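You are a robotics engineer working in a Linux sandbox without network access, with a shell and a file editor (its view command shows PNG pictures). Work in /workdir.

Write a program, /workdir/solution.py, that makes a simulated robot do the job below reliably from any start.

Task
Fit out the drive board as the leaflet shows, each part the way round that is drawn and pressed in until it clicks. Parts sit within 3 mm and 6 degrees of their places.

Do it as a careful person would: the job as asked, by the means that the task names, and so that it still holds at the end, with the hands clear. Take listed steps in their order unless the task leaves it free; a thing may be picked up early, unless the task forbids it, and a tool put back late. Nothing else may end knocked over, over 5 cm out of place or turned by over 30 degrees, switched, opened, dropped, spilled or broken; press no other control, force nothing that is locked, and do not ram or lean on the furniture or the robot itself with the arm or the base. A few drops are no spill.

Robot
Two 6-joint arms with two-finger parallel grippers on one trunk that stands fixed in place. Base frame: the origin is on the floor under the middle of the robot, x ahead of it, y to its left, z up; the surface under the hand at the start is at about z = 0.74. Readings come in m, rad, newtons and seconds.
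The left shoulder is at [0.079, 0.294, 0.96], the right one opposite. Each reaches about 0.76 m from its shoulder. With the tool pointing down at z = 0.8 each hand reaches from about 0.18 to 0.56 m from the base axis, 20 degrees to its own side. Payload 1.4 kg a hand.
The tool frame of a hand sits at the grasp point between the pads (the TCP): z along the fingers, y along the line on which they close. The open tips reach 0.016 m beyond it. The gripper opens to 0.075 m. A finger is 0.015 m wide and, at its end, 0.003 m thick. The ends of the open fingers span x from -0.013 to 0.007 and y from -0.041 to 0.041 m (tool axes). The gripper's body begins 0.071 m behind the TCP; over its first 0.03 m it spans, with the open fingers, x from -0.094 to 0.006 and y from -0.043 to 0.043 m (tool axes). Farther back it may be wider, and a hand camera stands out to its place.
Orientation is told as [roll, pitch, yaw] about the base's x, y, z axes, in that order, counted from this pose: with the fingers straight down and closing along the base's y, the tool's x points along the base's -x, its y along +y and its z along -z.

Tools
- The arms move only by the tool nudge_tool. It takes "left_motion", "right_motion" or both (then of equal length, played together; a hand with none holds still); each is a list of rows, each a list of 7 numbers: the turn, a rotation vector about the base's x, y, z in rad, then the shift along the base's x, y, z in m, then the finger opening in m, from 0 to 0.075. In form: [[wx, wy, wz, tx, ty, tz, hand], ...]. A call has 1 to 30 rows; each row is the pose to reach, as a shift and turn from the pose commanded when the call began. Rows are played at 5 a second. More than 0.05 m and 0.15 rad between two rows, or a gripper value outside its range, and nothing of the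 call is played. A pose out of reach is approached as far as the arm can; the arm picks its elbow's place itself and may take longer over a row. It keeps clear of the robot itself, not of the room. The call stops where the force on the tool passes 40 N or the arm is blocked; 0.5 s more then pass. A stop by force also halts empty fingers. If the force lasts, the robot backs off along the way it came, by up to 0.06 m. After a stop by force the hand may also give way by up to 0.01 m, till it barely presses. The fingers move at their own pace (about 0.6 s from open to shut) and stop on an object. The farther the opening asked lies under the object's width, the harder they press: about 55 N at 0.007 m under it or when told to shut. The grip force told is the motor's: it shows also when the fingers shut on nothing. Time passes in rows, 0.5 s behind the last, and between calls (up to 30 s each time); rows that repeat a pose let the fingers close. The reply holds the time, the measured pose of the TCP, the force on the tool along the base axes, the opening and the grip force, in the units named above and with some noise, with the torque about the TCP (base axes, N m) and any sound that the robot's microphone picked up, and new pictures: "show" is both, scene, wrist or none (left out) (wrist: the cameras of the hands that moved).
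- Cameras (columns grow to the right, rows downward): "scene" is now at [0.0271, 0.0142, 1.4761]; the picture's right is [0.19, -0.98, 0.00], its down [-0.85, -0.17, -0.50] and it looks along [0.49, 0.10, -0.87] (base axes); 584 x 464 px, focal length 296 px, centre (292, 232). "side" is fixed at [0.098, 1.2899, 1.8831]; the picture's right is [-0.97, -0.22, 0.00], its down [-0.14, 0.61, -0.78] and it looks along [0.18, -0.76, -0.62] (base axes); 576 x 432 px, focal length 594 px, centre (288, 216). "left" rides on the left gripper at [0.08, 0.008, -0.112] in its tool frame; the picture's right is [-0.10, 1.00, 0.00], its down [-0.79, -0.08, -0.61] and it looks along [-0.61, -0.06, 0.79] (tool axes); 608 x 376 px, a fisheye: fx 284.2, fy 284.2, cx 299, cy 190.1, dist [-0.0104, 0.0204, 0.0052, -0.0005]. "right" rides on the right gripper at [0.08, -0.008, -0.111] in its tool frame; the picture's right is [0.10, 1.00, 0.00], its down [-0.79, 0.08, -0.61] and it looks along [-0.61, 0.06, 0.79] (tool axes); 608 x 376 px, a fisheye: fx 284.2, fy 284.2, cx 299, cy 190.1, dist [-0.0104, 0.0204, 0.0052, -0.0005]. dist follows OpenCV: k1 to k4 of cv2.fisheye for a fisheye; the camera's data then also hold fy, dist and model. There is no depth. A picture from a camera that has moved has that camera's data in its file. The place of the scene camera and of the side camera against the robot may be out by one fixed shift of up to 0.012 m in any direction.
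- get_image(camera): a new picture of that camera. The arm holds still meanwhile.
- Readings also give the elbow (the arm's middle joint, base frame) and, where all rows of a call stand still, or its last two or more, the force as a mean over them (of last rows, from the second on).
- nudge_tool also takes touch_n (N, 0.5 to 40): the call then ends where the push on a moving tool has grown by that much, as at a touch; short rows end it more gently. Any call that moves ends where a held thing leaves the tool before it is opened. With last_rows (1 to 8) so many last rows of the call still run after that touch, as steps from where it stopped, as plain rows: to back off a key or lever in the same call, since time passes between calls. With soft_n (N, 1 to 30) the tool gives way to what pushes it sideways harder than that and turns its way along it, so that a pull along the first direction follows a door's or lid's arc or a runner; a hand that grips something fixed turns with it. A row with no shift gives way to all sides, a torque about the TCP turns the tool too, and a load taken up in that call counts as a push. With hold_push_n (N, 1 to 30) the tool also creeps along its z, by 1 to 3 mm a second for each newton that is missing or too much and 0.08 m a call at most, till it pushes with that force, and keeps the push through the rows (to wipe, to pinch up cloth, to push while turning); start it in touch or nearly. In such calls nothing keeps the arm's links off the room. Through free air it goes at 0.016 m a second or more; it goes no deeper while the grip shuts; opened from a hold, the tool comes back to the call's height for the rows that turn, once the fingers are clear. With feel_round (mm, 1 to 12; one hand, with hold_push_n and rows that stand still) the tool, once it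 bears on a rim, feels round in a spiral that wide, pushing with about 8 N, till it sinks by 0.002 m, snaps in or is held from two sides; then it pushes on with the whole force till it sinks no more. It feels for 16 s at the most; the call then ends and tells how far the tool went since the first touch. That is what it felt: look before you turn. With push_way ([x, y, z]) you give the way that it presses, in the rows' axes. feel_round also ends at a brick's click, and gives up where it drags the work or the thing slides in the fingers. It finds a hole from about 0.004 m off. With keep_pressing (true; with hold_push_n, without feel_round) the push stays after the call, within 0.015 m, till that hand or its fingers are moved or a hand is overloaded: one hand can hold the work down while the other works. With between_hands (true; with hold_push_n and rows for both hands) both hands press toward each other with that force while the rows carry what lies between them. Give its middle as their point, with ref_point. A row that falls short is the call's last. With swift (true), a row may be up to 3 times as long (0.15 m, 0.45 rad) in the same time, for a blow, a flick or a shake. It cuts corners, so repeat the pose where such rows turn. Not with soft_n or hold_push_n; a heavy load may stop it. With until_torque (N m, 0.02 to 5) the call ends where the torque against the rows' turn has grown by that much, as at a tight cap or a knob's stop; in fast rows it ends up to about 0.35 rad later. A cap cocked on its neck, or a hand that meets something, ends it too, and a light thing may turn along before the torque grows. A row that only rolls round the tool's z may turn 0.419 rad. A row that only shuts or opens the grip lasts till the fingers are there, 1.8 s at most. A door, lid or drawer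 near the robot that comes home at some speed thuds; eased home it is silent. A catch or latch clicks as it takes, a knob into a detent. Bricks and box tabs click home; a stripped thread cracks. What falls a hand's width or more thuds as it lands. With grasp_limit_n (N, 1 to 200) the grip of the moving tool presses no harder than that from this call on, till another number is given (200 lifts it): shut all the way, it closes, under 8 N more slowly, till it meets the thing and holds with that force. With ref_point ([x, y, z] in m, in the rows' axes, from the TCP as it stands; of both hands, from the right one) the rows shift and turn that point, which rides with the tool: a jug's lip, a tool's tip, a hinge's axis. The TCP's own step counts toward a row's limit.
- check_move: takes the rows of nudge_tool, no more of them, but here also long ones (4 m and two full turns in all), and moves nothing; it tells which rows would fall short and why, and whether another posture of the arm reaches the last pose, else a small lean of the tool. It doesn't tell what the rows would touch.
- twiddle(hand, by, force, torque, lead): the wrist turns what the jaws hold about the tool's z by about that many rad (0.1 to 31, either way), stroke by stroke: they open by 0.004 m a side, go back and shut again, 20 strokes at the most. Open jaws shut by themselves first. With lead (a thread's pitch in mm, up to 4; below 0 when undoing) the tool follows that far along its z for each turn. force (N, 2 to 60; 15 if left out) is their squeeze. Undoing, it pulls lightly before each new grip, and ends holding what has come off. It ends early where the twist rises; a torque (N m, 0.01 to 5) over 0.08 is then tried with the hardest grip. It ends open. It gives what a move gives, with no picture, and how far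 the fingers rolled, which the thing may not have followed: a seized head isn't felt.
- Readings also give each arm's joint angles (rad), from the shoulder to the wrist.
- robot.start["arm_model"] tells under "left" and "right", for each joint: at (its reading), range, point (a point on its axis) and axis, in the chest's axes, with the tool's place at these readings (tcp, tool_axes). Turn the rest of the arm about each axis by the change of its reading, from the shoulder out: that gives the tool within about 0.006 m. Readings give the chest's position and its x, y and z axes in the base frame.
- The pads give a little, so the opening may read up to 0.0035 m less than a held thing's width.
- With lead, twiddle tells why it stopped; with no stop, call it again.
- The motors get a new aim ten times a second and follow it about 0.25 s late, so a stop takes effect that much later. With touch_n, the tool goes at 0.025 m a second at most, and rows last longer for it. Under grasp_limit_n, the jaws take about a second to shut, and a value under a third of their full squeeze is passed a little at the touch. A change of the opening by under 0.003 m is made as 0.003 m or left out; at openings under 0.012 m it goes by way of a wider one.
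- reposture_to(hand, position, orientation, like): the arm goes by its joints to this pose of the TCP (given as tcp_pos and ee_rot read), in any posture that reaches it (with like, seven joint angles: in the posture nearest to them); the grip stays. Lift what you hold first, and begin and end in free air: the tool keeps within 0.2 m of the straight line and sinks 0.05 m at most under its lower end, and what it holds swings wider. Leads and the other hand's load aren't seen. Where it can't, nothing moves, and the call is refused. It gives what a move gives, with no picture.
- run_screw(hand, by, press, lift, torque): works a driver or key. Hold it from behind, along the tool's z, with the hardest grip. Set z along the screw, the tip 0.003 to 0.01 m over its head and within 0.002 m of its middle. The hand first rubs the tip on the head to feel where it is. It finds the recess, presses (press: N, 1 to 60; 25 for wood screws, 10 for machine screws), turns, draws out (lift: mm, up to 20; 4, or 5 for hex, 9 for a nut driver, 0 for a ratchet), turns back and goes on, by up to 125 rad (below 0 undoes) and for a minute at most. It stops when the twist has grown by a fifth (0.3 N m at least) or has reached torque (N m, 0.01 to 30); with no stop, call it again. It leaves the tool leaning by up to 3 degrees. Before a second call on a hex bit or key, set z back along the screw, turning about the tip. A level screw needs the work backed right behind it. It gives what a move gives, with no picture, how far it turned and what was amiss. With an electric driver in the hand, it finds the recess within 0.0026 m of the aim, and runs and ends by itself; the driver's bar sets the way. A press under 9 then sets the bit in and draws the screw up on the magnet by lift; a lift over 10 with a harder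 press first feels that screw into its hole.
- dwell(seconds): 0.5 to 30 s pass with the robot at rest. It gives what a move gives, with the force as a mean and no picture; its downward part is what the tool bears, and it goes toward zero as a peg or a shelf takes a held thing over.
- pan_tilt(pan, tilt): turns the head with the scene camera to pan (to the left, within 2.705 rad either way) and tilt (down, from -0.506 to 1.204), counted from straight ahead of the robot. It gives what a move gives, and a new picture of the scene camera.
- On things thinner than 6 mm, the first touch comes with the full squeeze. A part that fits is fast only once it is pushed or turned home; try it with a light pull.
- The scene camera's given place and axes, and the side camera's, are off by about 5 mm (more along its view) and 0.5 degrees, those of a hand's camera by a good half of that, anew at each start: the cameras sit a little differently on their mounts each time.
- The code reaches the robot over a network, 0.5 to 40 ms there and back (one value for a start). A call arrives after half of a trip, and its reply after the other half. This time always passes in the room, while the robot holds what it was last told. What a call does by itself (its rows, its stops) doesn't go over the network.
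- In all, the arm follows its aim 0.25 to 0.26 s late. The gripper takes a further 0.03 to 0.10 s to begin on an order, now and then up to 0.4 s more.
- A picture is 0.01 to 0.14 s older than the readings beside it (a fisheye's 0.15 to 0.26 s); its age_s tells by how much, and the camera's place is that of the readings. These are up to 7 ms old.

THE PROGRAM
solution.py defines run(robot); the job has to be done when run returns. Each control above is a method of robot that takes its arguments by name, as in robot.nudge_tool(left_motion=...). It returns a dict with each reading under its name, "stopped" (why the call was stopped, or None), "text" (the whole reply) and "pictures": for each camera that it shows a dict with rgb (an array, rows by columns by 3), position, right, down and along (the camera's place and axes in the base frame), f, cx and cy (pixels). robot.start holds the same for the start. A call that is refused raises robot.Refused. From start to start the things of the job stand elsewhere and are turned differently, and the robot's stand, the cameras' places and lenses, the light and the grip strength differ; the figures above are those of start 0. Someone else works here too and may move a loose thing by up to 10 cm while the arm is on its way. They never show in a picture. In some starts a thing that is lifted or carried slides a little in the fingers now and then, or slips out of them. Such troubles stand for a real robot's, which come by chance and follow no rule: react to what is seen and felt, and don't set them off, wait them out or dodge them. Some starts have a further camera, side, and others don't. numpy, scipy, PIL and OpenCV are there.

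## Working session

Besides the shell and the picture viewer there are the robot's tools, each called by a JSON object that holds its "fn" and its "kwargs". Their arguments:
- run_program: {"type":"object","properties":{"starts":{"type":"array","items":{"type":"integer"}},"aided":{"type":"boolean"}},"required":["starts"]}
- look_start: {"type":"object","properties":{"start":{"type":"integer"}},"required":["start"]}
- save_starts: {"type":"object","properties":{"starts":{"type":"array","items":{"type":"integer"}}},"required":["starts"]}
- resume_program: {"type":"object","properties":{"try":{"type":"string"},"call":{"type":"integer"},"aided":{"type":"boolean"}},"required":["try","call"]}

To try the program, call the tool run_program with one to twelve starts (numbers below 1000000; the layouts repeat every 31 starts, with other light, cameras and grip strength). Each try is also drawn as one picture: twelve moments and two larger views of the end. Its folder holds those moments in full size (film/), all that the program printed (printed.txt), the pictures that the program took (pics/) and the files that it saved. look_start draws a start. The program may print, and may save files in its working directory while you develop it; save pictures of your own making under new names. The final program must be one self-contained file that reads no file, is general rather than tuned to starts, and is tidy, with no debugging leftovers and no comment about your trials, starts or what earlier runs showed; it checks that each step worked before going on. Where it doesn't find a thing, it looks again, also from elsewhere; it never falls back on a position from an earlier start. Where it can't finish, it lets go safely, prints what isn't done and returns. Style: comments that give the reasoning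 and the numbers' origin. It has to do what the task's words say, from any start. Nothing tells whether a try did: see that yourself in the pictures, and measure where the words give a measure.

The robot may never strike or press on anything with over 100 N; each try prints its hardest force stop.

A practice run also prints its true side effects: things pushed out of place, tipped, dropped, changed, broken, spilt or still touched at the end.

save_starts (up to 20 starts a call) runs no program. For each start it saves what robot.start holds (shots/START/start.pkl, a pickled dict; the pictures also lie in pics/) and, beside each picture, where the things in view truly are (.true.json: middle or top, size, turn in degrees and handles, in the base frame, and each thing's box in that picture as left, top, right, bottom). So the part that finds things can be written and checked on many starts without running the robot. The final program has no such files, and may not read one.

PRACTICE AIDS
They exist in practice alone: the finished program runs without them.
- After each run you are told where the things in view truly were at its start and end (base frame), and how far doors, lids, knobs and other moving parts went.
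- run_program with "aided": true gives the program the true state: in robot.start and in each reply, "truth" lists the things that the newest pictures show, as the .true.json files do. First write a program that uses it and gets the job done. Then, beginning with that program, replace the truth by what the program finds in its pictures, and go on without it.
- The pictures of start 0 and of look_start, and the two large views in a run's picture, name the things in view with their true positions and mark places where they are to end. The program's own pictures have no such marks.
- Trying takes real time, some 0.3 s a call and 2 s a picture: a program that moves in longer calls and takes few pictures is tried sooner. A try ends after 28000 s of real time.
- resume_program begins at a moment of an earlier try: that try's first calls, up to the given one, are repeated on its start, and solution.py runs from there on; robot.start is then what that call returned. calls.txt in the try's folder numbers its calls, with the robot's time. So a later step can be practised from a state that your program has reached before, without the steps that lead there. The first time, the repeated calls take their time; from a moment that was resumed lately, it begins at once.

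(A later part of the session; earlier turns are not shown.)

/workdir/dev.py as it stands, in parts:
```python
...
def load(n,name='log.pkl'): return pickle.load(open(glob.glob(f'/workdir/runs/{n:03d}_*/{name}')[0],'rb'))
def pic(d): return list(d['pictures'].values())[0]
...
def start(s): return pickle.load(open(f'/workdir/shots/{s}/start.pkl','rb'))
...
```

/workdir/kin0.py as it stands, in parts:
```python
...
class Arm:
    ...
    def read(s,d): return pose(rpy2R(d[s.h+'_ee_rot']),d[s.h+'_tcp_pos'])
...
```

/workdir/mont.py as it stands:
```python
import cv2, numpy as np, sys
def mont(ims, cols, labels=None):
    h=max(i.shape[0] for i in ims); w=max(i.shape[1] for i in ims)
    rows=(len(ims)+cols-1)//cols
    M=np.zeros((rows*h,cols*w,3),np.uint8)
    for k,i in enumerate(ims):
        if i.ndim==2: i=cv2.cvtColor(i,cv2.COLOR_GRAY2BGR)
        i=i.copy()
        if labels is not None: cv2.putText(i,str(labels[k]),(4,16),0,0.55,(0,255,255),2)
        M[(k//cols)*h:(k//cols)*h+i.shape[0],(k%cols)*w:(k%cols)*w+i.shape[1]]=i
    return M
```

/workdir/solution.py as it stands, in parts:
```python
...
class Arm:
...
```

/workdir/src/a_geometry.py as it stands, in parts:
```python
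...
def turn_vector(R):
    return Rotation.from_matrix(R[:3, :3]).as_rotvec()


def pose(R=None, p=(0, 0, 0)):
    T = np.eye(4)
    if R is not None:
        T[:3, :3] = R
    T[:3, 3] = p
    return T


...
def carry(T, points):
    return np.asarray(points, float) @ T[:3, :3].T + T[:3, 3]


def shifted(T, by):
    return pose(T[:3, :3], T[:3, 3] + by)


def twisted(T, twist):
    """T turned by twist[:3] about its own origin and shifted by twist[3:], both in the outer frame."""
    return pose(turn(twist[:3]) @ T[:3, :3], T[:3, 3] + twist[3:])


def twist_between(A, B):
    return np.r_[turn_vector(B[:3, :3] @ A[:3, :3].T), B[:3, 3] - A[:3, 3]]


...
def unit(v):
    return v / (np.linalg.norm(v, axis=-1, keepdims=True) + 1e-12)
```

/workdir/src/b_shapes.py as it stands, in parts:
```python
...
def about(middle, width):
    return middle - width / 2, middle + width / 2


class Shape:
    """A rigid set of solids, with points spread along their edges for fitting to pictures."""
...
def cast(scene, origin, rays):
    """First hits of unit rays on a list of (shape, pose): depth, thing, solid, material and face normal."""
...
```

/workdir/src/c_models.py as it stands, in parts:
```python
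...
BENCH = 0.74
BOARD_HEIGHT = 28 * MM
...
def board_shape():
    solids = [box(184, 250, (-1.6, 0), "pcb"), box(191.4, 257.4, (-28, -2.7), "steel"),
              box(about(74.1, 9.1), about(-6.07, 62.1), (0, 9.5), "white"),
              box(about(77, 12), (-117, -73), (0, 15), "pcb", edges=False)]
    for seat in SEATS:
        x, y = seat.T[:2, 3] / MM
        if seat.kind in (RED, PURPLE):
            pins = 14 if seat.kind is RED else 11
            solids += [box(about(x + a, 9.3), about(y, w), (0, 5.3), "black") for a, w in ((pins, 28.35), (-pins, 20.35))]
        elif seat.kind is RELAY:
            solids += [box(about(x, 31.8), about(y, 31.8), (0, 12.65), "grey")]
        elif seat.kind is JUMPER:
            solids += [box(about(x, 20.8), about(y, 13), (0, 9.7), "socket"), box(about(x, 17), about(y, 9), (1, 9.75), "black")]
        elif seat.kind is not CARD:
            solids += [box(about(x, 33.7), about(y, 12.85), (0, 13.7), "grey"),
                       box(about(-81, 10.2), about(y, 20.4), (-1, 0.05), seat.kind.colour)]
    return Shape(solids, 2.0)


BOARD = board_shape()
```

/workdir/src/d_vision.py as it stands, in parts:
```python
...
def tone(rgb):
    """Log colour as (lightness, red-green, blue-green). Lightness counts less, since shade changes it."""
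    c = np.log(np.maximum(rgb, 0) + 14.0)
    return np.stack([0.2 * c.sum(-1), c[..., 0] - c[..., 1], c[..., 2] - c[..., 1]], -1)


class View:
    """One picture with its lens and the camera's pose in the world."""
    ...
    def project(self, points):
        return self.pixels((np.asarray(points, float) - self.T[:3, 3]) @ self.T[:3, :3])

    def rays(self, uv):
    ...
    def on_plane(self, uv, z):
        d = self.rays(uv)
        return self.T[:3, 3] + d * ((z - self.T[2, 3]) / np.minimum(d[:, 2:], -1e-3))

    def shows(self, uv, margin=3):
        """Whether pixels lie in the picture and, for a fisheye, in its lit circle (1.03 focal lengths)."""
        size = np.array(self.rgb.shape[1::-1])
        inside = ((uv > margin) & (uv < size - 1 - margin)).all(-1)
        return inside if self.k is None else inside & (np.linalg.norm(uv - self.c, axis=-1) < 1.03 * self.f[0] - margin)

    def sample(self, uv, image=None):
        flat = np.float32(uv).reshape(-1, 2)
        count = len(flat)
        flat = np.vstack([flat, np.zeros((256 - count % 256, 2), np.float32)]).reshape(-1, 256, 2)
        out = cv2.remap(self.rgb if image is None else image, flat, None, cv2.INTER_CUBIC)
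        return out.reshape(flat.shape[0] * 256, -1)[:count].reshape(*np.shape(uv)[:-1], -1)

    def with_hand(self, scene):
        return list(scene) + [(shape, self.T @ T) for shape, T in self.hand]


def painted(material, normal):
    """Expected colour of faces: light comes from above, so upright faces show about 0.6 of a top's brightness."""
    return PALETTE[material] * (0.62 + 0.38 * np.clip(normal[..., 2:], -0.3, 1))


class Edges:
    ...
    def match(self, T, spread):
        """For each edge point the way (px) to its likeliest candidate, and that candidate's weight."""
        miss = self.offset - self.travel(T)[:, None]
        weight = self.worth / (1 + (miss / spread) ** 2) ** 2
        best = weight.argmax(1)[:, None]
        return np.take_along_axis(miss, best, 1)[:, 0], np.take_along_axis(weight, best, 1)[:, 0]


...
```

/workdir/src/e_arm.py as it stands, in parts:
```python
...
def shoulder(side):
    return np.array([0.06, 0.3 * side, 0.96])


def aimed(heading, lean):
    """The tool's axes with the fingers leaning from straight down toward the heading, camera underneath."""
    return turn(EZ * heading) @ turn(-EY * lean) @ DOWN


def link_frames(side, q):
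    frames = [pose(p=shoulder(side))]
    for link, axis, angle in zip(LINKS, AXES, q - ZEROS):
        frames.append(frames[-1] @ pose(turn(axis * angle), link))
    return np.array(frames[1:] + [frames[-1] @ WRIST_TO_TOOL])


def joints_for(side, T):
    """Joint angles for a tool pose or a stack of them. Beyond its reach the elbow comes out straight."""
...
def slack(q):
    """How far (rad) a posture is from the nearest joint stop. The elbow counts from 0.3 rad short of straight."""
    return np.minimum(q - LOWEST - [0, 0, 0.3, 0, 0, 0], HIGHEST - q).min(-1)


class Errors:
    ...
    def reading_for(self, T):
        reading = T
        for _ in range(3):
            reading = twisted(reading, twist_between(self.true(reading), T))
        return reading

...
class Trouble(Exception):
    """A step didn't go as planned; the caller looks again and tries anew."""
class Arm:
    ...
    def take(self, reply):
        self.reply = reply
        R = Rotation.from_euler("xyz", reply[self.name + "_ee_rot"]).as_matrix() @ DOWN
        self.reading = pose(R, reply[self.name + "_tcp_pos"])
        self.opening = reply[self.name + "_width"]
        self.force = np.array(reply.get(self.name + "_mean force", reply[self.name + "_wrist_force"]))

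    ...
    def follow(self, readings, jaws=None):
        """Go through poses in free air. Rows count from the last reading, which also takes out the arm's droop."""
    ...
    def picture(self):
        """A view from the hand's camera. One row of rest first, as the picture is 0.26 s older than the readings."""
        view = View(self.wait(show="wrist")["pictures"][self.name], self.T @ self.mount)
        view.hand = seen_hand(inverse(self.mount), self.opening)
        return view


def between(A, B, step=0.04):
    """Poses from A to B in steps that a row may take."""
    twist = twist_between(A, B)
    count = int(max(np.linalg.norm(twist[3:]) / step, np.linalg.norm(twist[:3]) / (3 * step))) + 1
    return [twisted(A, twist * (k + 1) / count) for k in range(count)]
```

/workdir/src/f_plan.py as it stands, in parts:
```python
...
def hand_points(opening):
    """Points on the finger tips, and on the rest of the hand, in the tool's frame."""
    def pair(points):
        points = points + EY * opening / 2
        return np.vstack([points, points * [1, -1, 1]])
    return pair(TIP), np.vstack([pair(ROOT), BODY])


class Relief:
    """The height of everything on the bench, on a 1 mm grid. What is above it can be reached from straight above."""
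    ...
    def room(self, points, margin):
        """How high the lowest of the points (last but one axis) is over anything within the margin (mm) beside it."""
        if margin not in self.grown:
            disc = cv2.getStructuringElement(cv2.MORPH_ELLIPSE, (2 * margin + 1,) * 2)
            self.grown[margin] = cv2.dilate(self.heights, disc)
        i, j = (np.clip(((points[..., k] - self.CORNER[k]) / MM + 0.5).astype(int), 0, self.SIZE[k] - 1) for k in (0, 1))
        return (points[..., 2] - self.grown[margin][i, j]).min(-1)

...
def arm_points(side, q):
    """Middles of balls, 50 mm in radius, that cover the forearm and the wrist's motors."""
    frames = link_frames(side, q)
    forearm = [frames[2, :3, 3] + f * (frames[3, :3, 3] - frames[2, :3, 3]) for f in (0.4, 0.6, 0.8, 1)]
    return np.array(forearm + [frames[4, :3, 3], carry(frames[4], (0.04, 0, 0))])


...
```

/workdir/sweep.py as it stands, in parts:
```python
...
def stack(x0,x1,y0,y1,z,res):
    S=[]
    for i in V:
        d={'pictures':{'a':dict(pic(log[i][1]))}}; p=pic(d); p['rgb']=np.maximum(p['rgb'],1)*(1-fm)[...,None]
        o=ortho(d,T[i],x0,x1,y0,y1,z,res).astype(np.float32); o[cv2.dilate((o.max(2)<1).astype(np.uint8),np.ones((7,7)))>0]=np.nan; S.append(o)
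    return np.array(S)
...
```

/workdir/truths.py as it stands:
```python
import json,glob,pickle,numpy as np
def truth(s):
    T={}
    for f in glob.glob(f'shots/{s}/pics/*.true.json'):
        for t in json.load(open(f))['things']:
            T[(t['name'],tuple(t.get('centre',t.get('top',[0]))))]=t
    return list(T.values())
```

View /workdir/v/b.png

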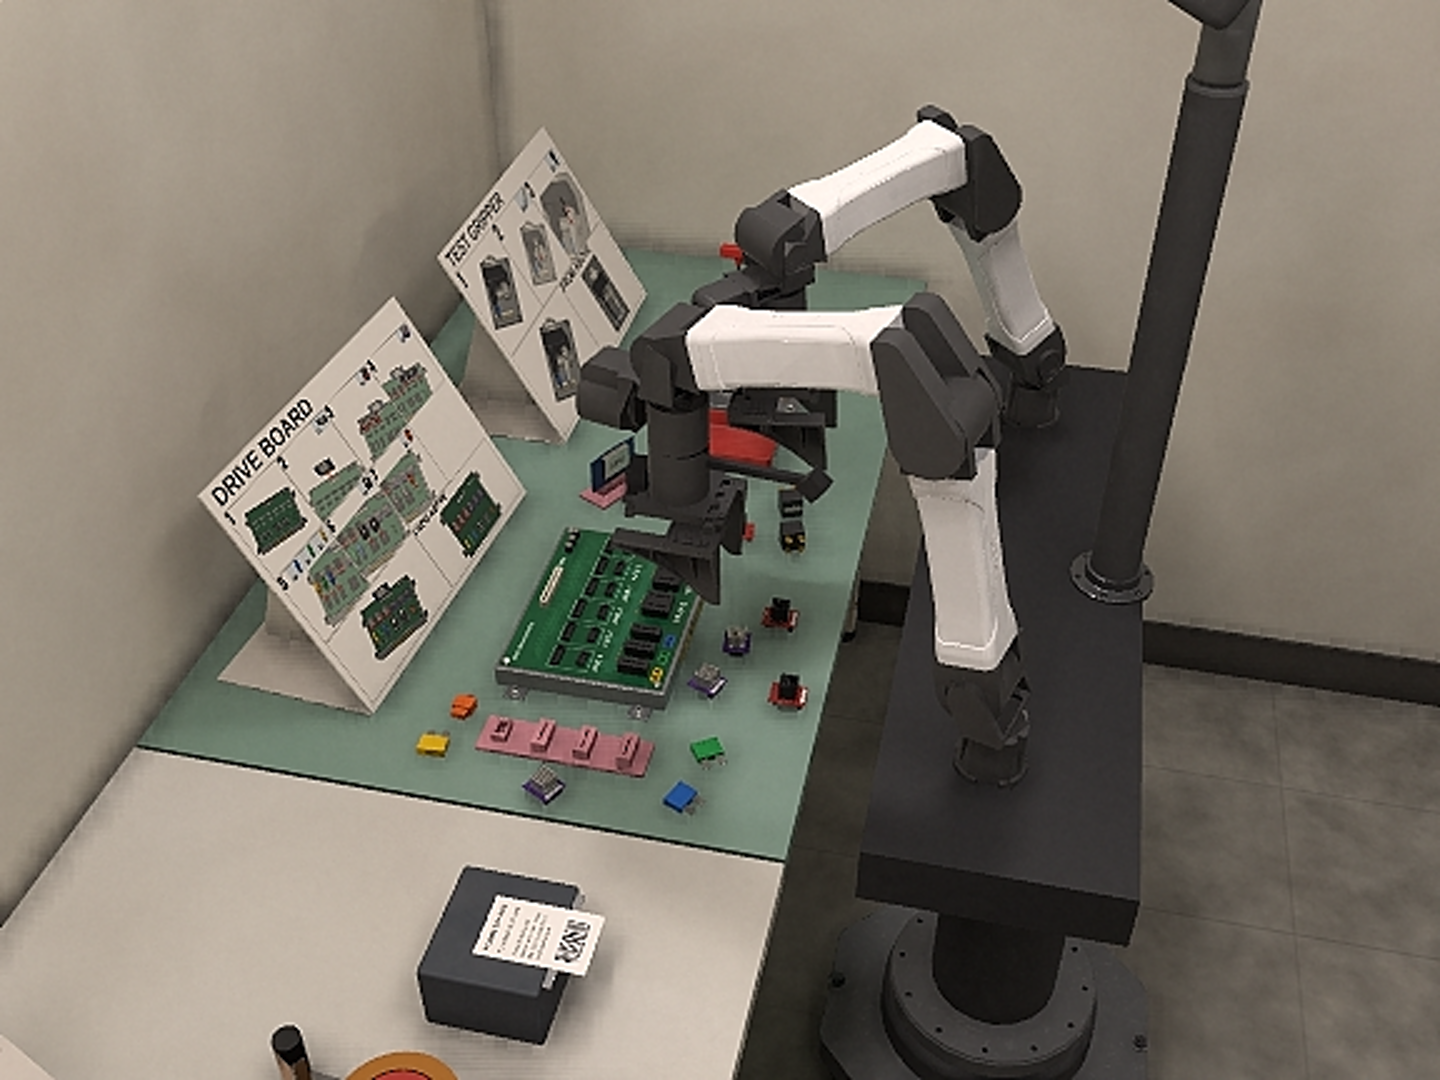

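```bash
cd /workdir && python3 - <<'EOF'
from dev import *
d=start(0); v=View(d['pictures']['side']); B=np.array([.502,.06,0])
P=lambda u,w:(np.array([u,w])+.5)/2.5-.5
np.set_printoptions(precision=3)
for z in (.87,.89): print('slab',z,v.on_plane([P(858,853),P(1137,902),P(990,765),P(1112,582)],z))
print('leaf',v.on_plane([P(373,713),P(527,492),P(566,443),P(647,292)],.74)-B)
for z in (.97,1.,1.02): print('top',z,v.on_plane([P(197,496),P(392,297),P(437,262),P(544,127)],z)-B)
print('feeder',v.on_plane([P(465,867),P(578,886),P(416,972),P(540,990),P(604,915),P(588,975)],.815)-B)
print('edge',v.on_plane([P(784,860),P(922,283),P(138,748)],.74)-B)
ims=[]
for s,b in ((0,(.502,.06)),(9,(.602,-.04)),(14,(.452,.01)),(21,(.502,-.04))):
    d=start(s); v=View(d['pictures']['side']); 
    xs=np.arange(.45,-.35,-.002)+b[0]; ys=np.arange(.8,-.8,-.002)+b[1]
    X=np.stack([xs[:,None]+0*ys,ys[None]+0*xs[:,None],np.full((len(xs),len(ys)),.74)],-1)
    im=np.uint8(np.clip(v.sample(v.project(X)),0,255))[...,::-1].copy()
    im[25::50,::4]=255; im[::4,::50]=255
    ims.append(im)
cv2.imwrite('v/a.png',mont(ims,2))
EOF
```

```text
slab 0.87 [[ 0.17   0.445  0.87 ]
 [-0.067  0.444  0.87 ]
 [ 0.067  0.316  0.87 ]
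 [-0.037  0.023  0.87 ]]
slab 0.89 [[ 0.168  0.462  0.89 ]
 [-0.063  0.461  0.89 ]
 [ 0.068  0.335  0.89 ]
 [-0.034  0.048  0.89 ]]
leaf [[ 0.217  0.204  0.74 ]
 [ 0.185 -0.214  0.74 ]
 [ 0.169 -0.332  0.74 ]
 [ 0.172 -0.757  0.74 ]]
top 0.97 [[ 0.394  0.159  0.97 ]
 [ 0.362 -0.274  0.97 ]
 [ 0.342 -0.373  0.97 ]
 [ 0.343 -0.817  0.97 ]]
top 1.0 [[ 0.368  0.194  1.   ]
 [ 0.337 -0.224  1.   ]
 [ 0.317 -0.32   1.   ]
 [ 0.319 -0.75   1.   ]]
top 1.02 [[ 0.351  0.218  1.02 ]
 [ 0.32  -0.191  1.02 ]
 [ 0.301 -0.285  1.02 ]
 [ 0.302 -0.705  1.02 ]]
feeder [[ 0.016  0.435  0.815]
 [-0.09   0.433  0.815]
 [ 0.017  0.55   0.815]
 [-0.091  0.544  0.815]
 [-0.122  0.458  0.815]
 [-0.126  0.52   0.815]]
edge [[-0.254  0.301  0.74 ]
 [-0.246 -0.884  0.74 ]
 [ 0.437  0.308  0.74 ]]
```

View /workdir/v/a.png

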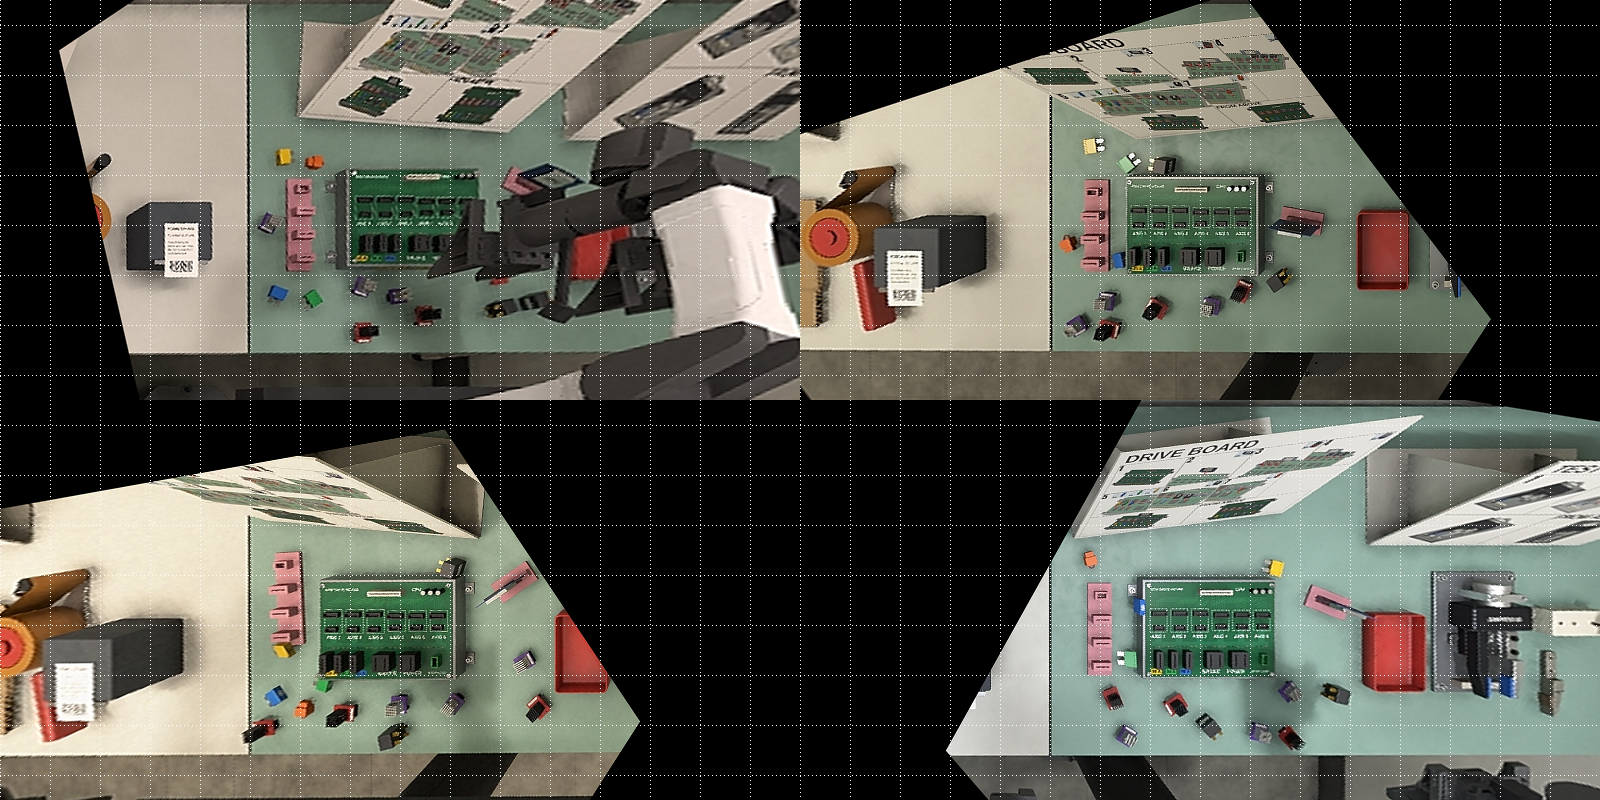

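```bash
cd /workdir && python3 - <<'EOF'
from dev import *
log=load(6); p,C,M=pickle.load(open('board2.pkl','rb'))
ims=[]
for i in (0,3,7,50,53,57):
    v=View(pic(log[i][1]),C[i])
    xs=np.arange(.12,-.12,-.0005); ys=np.arange(.17,-.17,-.0005)
    X=np.stack([xs[:,None]+0*ys,ys[None]+0*xs[:,None],np.full((len(xs),len(ys)),-.025)],-1)
    im=np.uint8(np.clip(v.sample(v.project(X)),0,255))[...,::-1].copy()
    im[::40,::4]=255; im[::4,20::40]=255
    ims.append(im)
cv2.imwrite('v/a.png',mont(ims,3))
EOF
```

```text
(no output)
```

View /workdir/v/a.png

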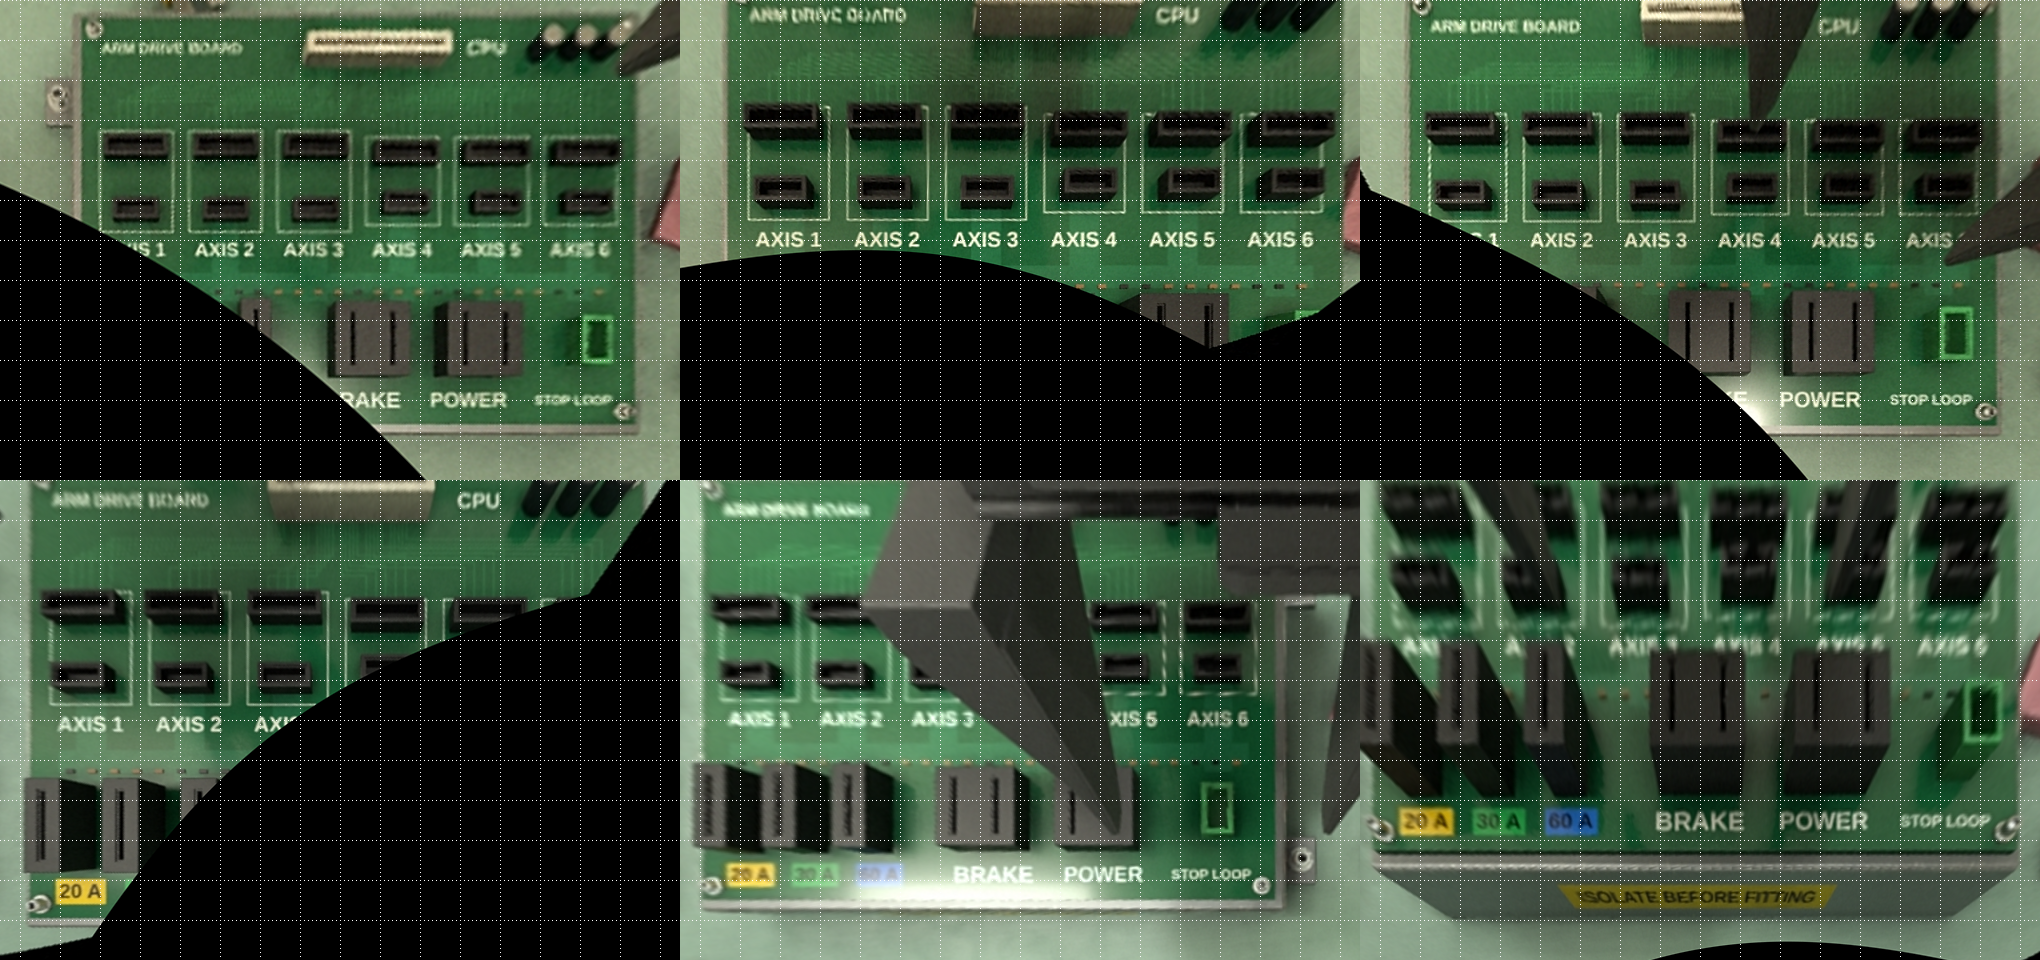

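```bash
cd /workdir && python3 - <<'EOF'
s=open('src/c_models.py').read()
s=s.replace('''(0, 15), "pcb", edges=False)]
''','''(0, 15), "black", edges=False)]
    for x, side in itertools.product((-70, 70), (1, -1)):
        solids += [box(about(x, 22), about(138 * side, 20), (-28, -25), "steel", edges=False),
                   box(about(x, 10), about(140 * side, 10), (-25, -19), "steel", edges=False)]
''')
open('src/c_models.py','w').write(s)
s=open('src/d_vision.py').read()
s+='''def usual_colour(colours):
    """The commonest colour among samples, by a mean shift from their median."""
    tones = tone(colours)
    middle = np.median(tones, 0)
    for width in (0.25, 0.18, 0.12, 0.09, 0.07, 0.07):
        weight = np.exp(-0.5 * (((tones - middle) / [2, 1, 1] / width) ** 2).sum(1)) + 1e-12
        middle = weight @ tones / weight.sum()
    return weight @ colours / weight.sum()


# A face is a material seen from above (odd numbers) or from the side (even ones).
FACE_TONES = tone(painted(np.repeat(np.arange(len(PALETTE)), 2), np.tile([EX, EZ], (len(PALETTE), 1))))
FACE_SPREADS = np.c_[np.tile([0.22, 0.16], len(PALETTE)),
                     np.repeat(0.08 + 0.16 * np.linalg.norm(FACE_TONES[:, 1:], axis=1, keepdims=True), 2, axis=1)]
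MAT_FACE = 2 * MATERIALS.index("mat") + 1


def likeness(tones, face):
    return np.exp(-0.5 * (((tones - FACE_TONES[face]) / FACE_SPREADS[face]) ** 2).sum(-1))


def faces_of(hits):
    return np.where(hits[3] >= 0, 2 * hits[3] + (hits[4][:, 2] > 0.5), -1)


class Patch:
    """A square piece of a picture round a point, for laying drawings of a shape over it at every shift up to a reach."""

    def __init__(self, view, point, radius, reach, others=(), size=22):
        self.view, self.point = view, point
        distance = np.linalg.norm(point - view.T[:3, 3])
        per_metre = view.f[0] / distance * (1.15 if view.k is not None else 1.35)
        self.stride = max(1.0, radius * per_metre / size)
        inner, self.play = (int(r * per_metre / self.stride) + 1 for r in (radius, reach))
        steps = np.arange(-inner - self.play, inner + self.play + 1) * self.stride
        self.centre = view.project(point)
        uv = self.centre + np.stack(np.meshgrid(steps, steps), -1)
        self.tones = tone(view.sample(uv, cv2.GaussianBlur(view.rgb, (0, 0), 0.3 * self.stride)))
        self.rays = view.rays(uv[self.play:-self.play, self.play:-self.play])
        self.side = 2 * inner + 1
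        hits = cast(view.with_hand(others), view.T[:3, 3], view.rays(uv))
        behind = faces_of(hits).reshape(uv.shape[:2])
        self.open = view.shows(uv, 1) & (hits[0].reshape(uv.shape[:2]) > distance - 0.3 * radius)
        # What the pixel would be without the thing: the mat, lit or in shade, or whatever else is known to be there.
        self.without = np.maximum.reduce([likeness(self.tones, f) for f in
                                          (MAT_FACE, MAT_FACE - 1, np.where(behind < 0, MAT_FACE, behind))])
        self.evidence = {}

    def best(self, shape, T):
        """The best shift for a shape at a pose: the evidence for it there (log odds times pixels), and its pixel."""
        faces = faces_of(cast([(shape, T)], self.view.T[:3, 3], self.rays)).reshape(self.side, self.side)
        total = np.zeros((2 * self.play + 1,) * 2, np.float32)
        for face in np.unique(faces[faces >= 0]):
            if face not in self.evidence:
                odds = (likeness(self.tones, face) + 0.04) / (self.without + 0.1)
                self.evidence[face] = np.float32(np.log(odds) * self.open)
            total += cv2.matchTemplate(self.evidence[face], np.float32(faces == face), cv2.TM_CCORR)
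        _, score, _, at = cv2.minMaxLoc(total)
        return score / max((faces >= 0).sum(), 1), score * self.stride ** 2, self.centre + (np.array(at) - self.play) * self.stride

    def slide(self, shape, T):
        """As best, but with the pose slid level to where it fits."""
        mean, score, pixel = self.best(shape, T)
        return mean, score, shifted(T, self.view.on_plane(pixel, self.point[2])[0] - self.point)


'''
open('src/d_vision.py','w').write(s)
EOF
cat > t5.py <<'EOF'
from dev import *
TRUE={0:(.502,.06),1:(.552,.01),2:(.502,.11),3:(.552,-.04),4:(.452,-.04),5:(.552,.01),6:(.502,.01),7:(.502,.06),8:(.552,.01),9:(.602,-.04),10:(.502,.06),11:(.602,-.04),12:(.502,.01),13:(.552,-.04),14:(.452,.01),15:(.502,.06),16:(.552,.06),17:(.452,.01),18:(.452,-.04),19:(.502,.01),20:(.452,.01),21:(.502,-.04),22:(.552,.01),23:(.502,.11),24:(.502,.01),25:(.552,-.04),26:(.552,-.04),27:(.552,-.04),28:(.502,.01),29:(.452,-.04),30:(.502,.06)}
def find_board(view):
    g=np.stack(np.meshgrid(np.arange(.3,.65,.01),np.arange(-.4,.3,.01),[BENCH]),-1).reshape(-1,3)
    view.rgb=view.raw*np.float32(PALETTE[0]/usual_colour(view.sample(view.project(g),view.raw)))
    B=pose(p=[.5,0,BENCH+BOARD_HEIGHT])
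    for reach,yaws in ((.25,[0]),(.04,np.arange(-6,7,3))):
        P=Patch(view,B[:3,3],.17,reach,size=45)
        m,s,B=max((P.slide(BOARD,twisted(B,[0,0,y*DEG,0,0,0])) for y in yaws),key=lambda r:r[1])
    return m,B
if __name__=='__main__':
  for s in range(31):
    v=View(start(s)['pictures']['scene']); t=time.time(); m,B=find_board(v)
    print(s,round(m,2),(B[:2,3]-TRUE[s])/MM,round(turn_vector(B)[2]/DEG),round(time.time()-t,1))
EOF
python3 t5.py
```

```text
0 -0.74 [-7.63  0.54] 0 0.2
1 -0.15 [ -1.79 -12.61] 0 0.2
2 -0.08 [-13.79   0.96] 0 0.2
3 -0.43 [2.93 0.93] 0 0.2
4 -0.7 [ 6.1  -7.87] 0 0.2
5 0.03 [ -4.3  -16.24] 0 0.2
6 -0.36 [-1.86 -4.93] 0 0.2
7 -0.03 [ 5.2  -2.58] 0 0.1
8 -0.03 [-8.08  0.45] 3 0.2
9 -0.35 [-5.35 11.81] 0 0.2
10 -0.55 [-3.98  1.07] 0 0.1
11 0.18 [0.7  7.04] 0 0.1
12 0.02 [-7.19  5.42] 0 0.1
13 -0.6 [-3.8  10.86] 0 0.2
14 -0.03 [11.28  2.76] 0 0.2
15 -0.22 [11.24 -7.69] 0 0.1
16 0.03 [ 2.87 -1.72] 0 0.2
17 -0.48 [-5.81  1.47] 0 0.2
18 -0.98 [-6.94 -8.09] 0 0.2
19 -0.63 [-3.06 10.23] 0 0.1
20 -0.44 [ 1.11 -3.05] 0 0.1
21 -0.08 [-13.82  -7.97] 0 0.2
22 -0.92 [-20.74  -5.98] 0 0.1
23 -0.2 [-2.33 -8.36] 0 0.1
24 -0.8 [-1.46  0.15] 0 0.1
25 -0.14 [-11.43   0.9 ] 0 0.1
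26 -0.01 [ 2.77 14.97] 0 0.1
27 -0.09 [3.59 1.81] 0 0.1
28 -0.46 [1.65 5.69] 0 0.1
29 -0.18 [7.43 4.16] 0 0.1
30 -0.22 [-4.29  0.78] 0 0.2
```

```bash
cd /workdir && cat > src/g_bench.py <<'EOF'
# ---------------------------------------------------------------- what is where

# The robot's own mounting slab and the feet of its arms, in the base frame.
ROBOT = Shape([box((-70, 175), 930, (740, 880), "grey", edges=False)]
              + [box((0, 125), about(y, 120), (880, 1050), "grey", edges=False) for y in (-300, 300)])
# The work area about the board, in its frame. Beside it stand the tools of other jobs, up to 0.1 m tall.
AREA = np.array([(-0.245, -0.43, 0), (0.26, -0.43, 0), (0.26, 0.37, 0), (-0.245, 0.37, 0)])
NEIGHBOURS = Shape([box((-140, 400), ys, (-28, 72), "grey", edges=False) for ys in ((-800, -455), (425, 800))])
LEAFLET_SLOPE = np.tan(60 * DEG)


class Thing:
    def __init__(self, kind, T):
        self.kind, self.T, self.seat = kind, T, None

    @property
    def middle(self):
        return carry(self.T, self.kind.middle)


def bench_grid(xs, ys):
    return np.stack(np.broadcast_arrays(xs[:, None], ys[None], BENCH), -1)


class Bench:
    """The robot's knowledge of the work place. All poses are in one frame, which is tied to the board once found."""

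    def __init__(self):
        self.board, self.things, self.leaflets = None, [], Shape([box(1, 1, 1, "white")])

    def scene(self, *without):
        return [(BOARD, self.board)] + [(t.kind.shape, t.T) for t in self.things if t not in without]

    def relief(self, *without):
        fixed = [(ROBOT, np.eye(4))]
        if self.board is not None:
            fixed += [(NEIGHBOURS, self.board), (self.leaflets, np.eye(4))] + self.scene(*without)
        return Relief(fixed)

    def find_board(self, view):
        """The board's place to about 0.02 m, from the head's camera. Most of the bench ahead is mat."""
        ahead = bench_grid(np.arange(0.3, 0.65, 0.01), np.arange(-0.4, 0.3, 0.01)).reshape(-1, 3)
        view.rgb = view.raw * np.float32(PALETTE[0] / usual_colour(view.sample(view.project(ahead), view.raw)))
        T = pose(p=(0.5, 0, BENCH + BOARD_HEIGHT))
        for reach, turns in ((0.25, [0]), (0.04, range(-9, 10, 3))):
            patch = Patch(view, T[:3, 3], 0.17, reach, size=45)
            mean, _, T = max((patch.slide(BOARD, twisted(T, np.r_[EZ * a * DEG, 0, 0, 0])) for a in turns),
                             key=lambda match: match[1])
        self.board = T
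        return mean


EOF
cat > src/h_job.py <<'EOF'
# ---------------------------------------------------------------- getting about


def raised(side, T, height):
    """The pose lifted to at least that height, and drawn toward the shoulder as far as the reach demands."""
    T = shifted(T, EZ * max(height - T[2, 3], 0))
    for _ in range(15):
        if slack(joints_for(side, T)) > 0:
            return T
        T = shifted(T, 0.01 * unit((shoulder(side) - T[:3, 3]) * [1, 1, 0]))
    return None


def swing_between(side, A, B):
    """Poses from A to B with all joints turning evenly, in steps that a row may take."""
    a, b = joints_for(side, A), joints_for(side, B)
    fine = [link_frames(side, a + f * (b - a))[6] for f in np.linspace(0, 1, 80)]
    way = [A]
    for T, ahead in zip(fine[1:], fine[2:]):
        distance, angle = gap(way[-1], ahead)
        if distance > 0.04 or angle > 0.12:
            way.append(T)
    return way[1:] + [B]


def is_free(relief, side, T, hand):
    balls = arm_points(side, joints_for(side, T))
    return relief.room(carry(T, hand), 14) > 0.012 and relief.room(balls[balls[:, 0] > 0.2], 45) > 0.045


def travel(arm, T, relief, load=(), jaws=None):
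    """Up, across and down to a pose, at the least height that clears everything. Load: held points, in the tool's frame."""
    hand = np.vstack([*hand_points(arm.opening), *hand_points(jaws or arm.opening), np.reshape(load, (-1, 3))])
    for height in BENCH + np.array([0.05, 0.08, 0.11, 0.14, 0.18, 0.23, 0.3]):
        A, B = raised(arm.side, arm.T, height), raised(arm.side, T, height)
        if A is None or B is None:
            continue
        across = swing_between(arm.side, A, B)
        if all(is_free(relief, arm.side, P, hand) for P in [A] + across):
            way = between(arm.T, A)[:None if gap(arm.T, A)[0] > MM else 0] + across
            way += between(B, T)[:None if gap(B, T)[0] > MM else 0]
            arm.follow([arm.errors.reading_for(P) for P in way], jaws)
            return
    raise Trouble(f"there is no free way for the {arm.name} arm")


def viewpoints(arm, point, distance, relief, heading, lean=0.0):
    """Free tool poses that show a point from that distance, just clear of the finger tips; the most wanted first."""
    sight = distance * np.array([0, -np.sin(12 * DEG), np.cos(12 * DEG)])
    hand, found = np.vstack(hand_points(WIDEST)), []
    for h, a in itertools.product(np.arange(-120, 121, 15) * DEG, np.arange(-20, 41, 10) * DEG):
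        R = aimed(h, a)
        T = pose(R, point - R @ carry(arm.mount, sight))
        if slack(joints_for(arm.side, T)) > 0.15 and is_free(relief, arm.side, shifted(T, -0.01 * EZ), hand):
            found.append((abs(h - heading) + 2.5 * abs(a - lean), T))
    return [T for _, T in sorted(found, key=lambda pair: pair[0])]


def parking(side):
    return pose(aimed(0.6 * side, 0), (0.27, 0.46 * side, 1.0))


EOF
cat > build.sh <<'EOF'
#!/bin/bash
cd /workdir; cat src/*.py "$@" > solution.py
EOF
chmod +x build.sh
cat > ex4.py <<'EOF'
import pickle
def run(robot):
    log=[]; bench=Bench(); arms=[Arm(robot,n) for n in SIDES]; R=bench.relief()
    for a in arms: travel(a,parking(a.side),R)
    d=robot.pan_tilt(pan=0.0,tilt=1.0); log.append(('scene',d)); bench.find_board(View(d['pictures']['scene'])); R=bench.relief()
    log.append(('board',bench.board))
    for a in arms:
        s=a.side
        for (x,y),dist,head,lean in (((-.16,.22),.3,20,0),((.07,.17),.3,-15,0),((-.13,.03),.3,0,0),((-.02,.06),.27,-85,10)):
            p=carry(bench.board,(x,s*y,-BOARD_HEIGHT))
            V=viewpoints(a,p,dist,R,s*head*DEG,lean*DEG)
            try:
                travel(a,V[0],R); a.picture(); log.append((a.name,a.reply))
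            except (Trouble,IndexError) as e: print(a.name,x,y,repr(e),a.reply['text'][-200:])
        travel(a,parking(s),R)
    a=arms[0]
    rows=[[*map(float,twist_between(a.reading,pose(aimed(0,.6),p))),.075] for p in ([.4,.17,.9],[.36,.17,.8],[.34,.17,.8],[.32,.17,.8],[.30,.17,.8],[.28,.17,.8],[.26,.17,.8])]
    d=robot.check_move(left_motion=rows); log.append(('check',d))
    pickle.dump(log,open('log.pkl','wb'))
EOF
./build.sh ex4.py
```

```text
(no output)
```

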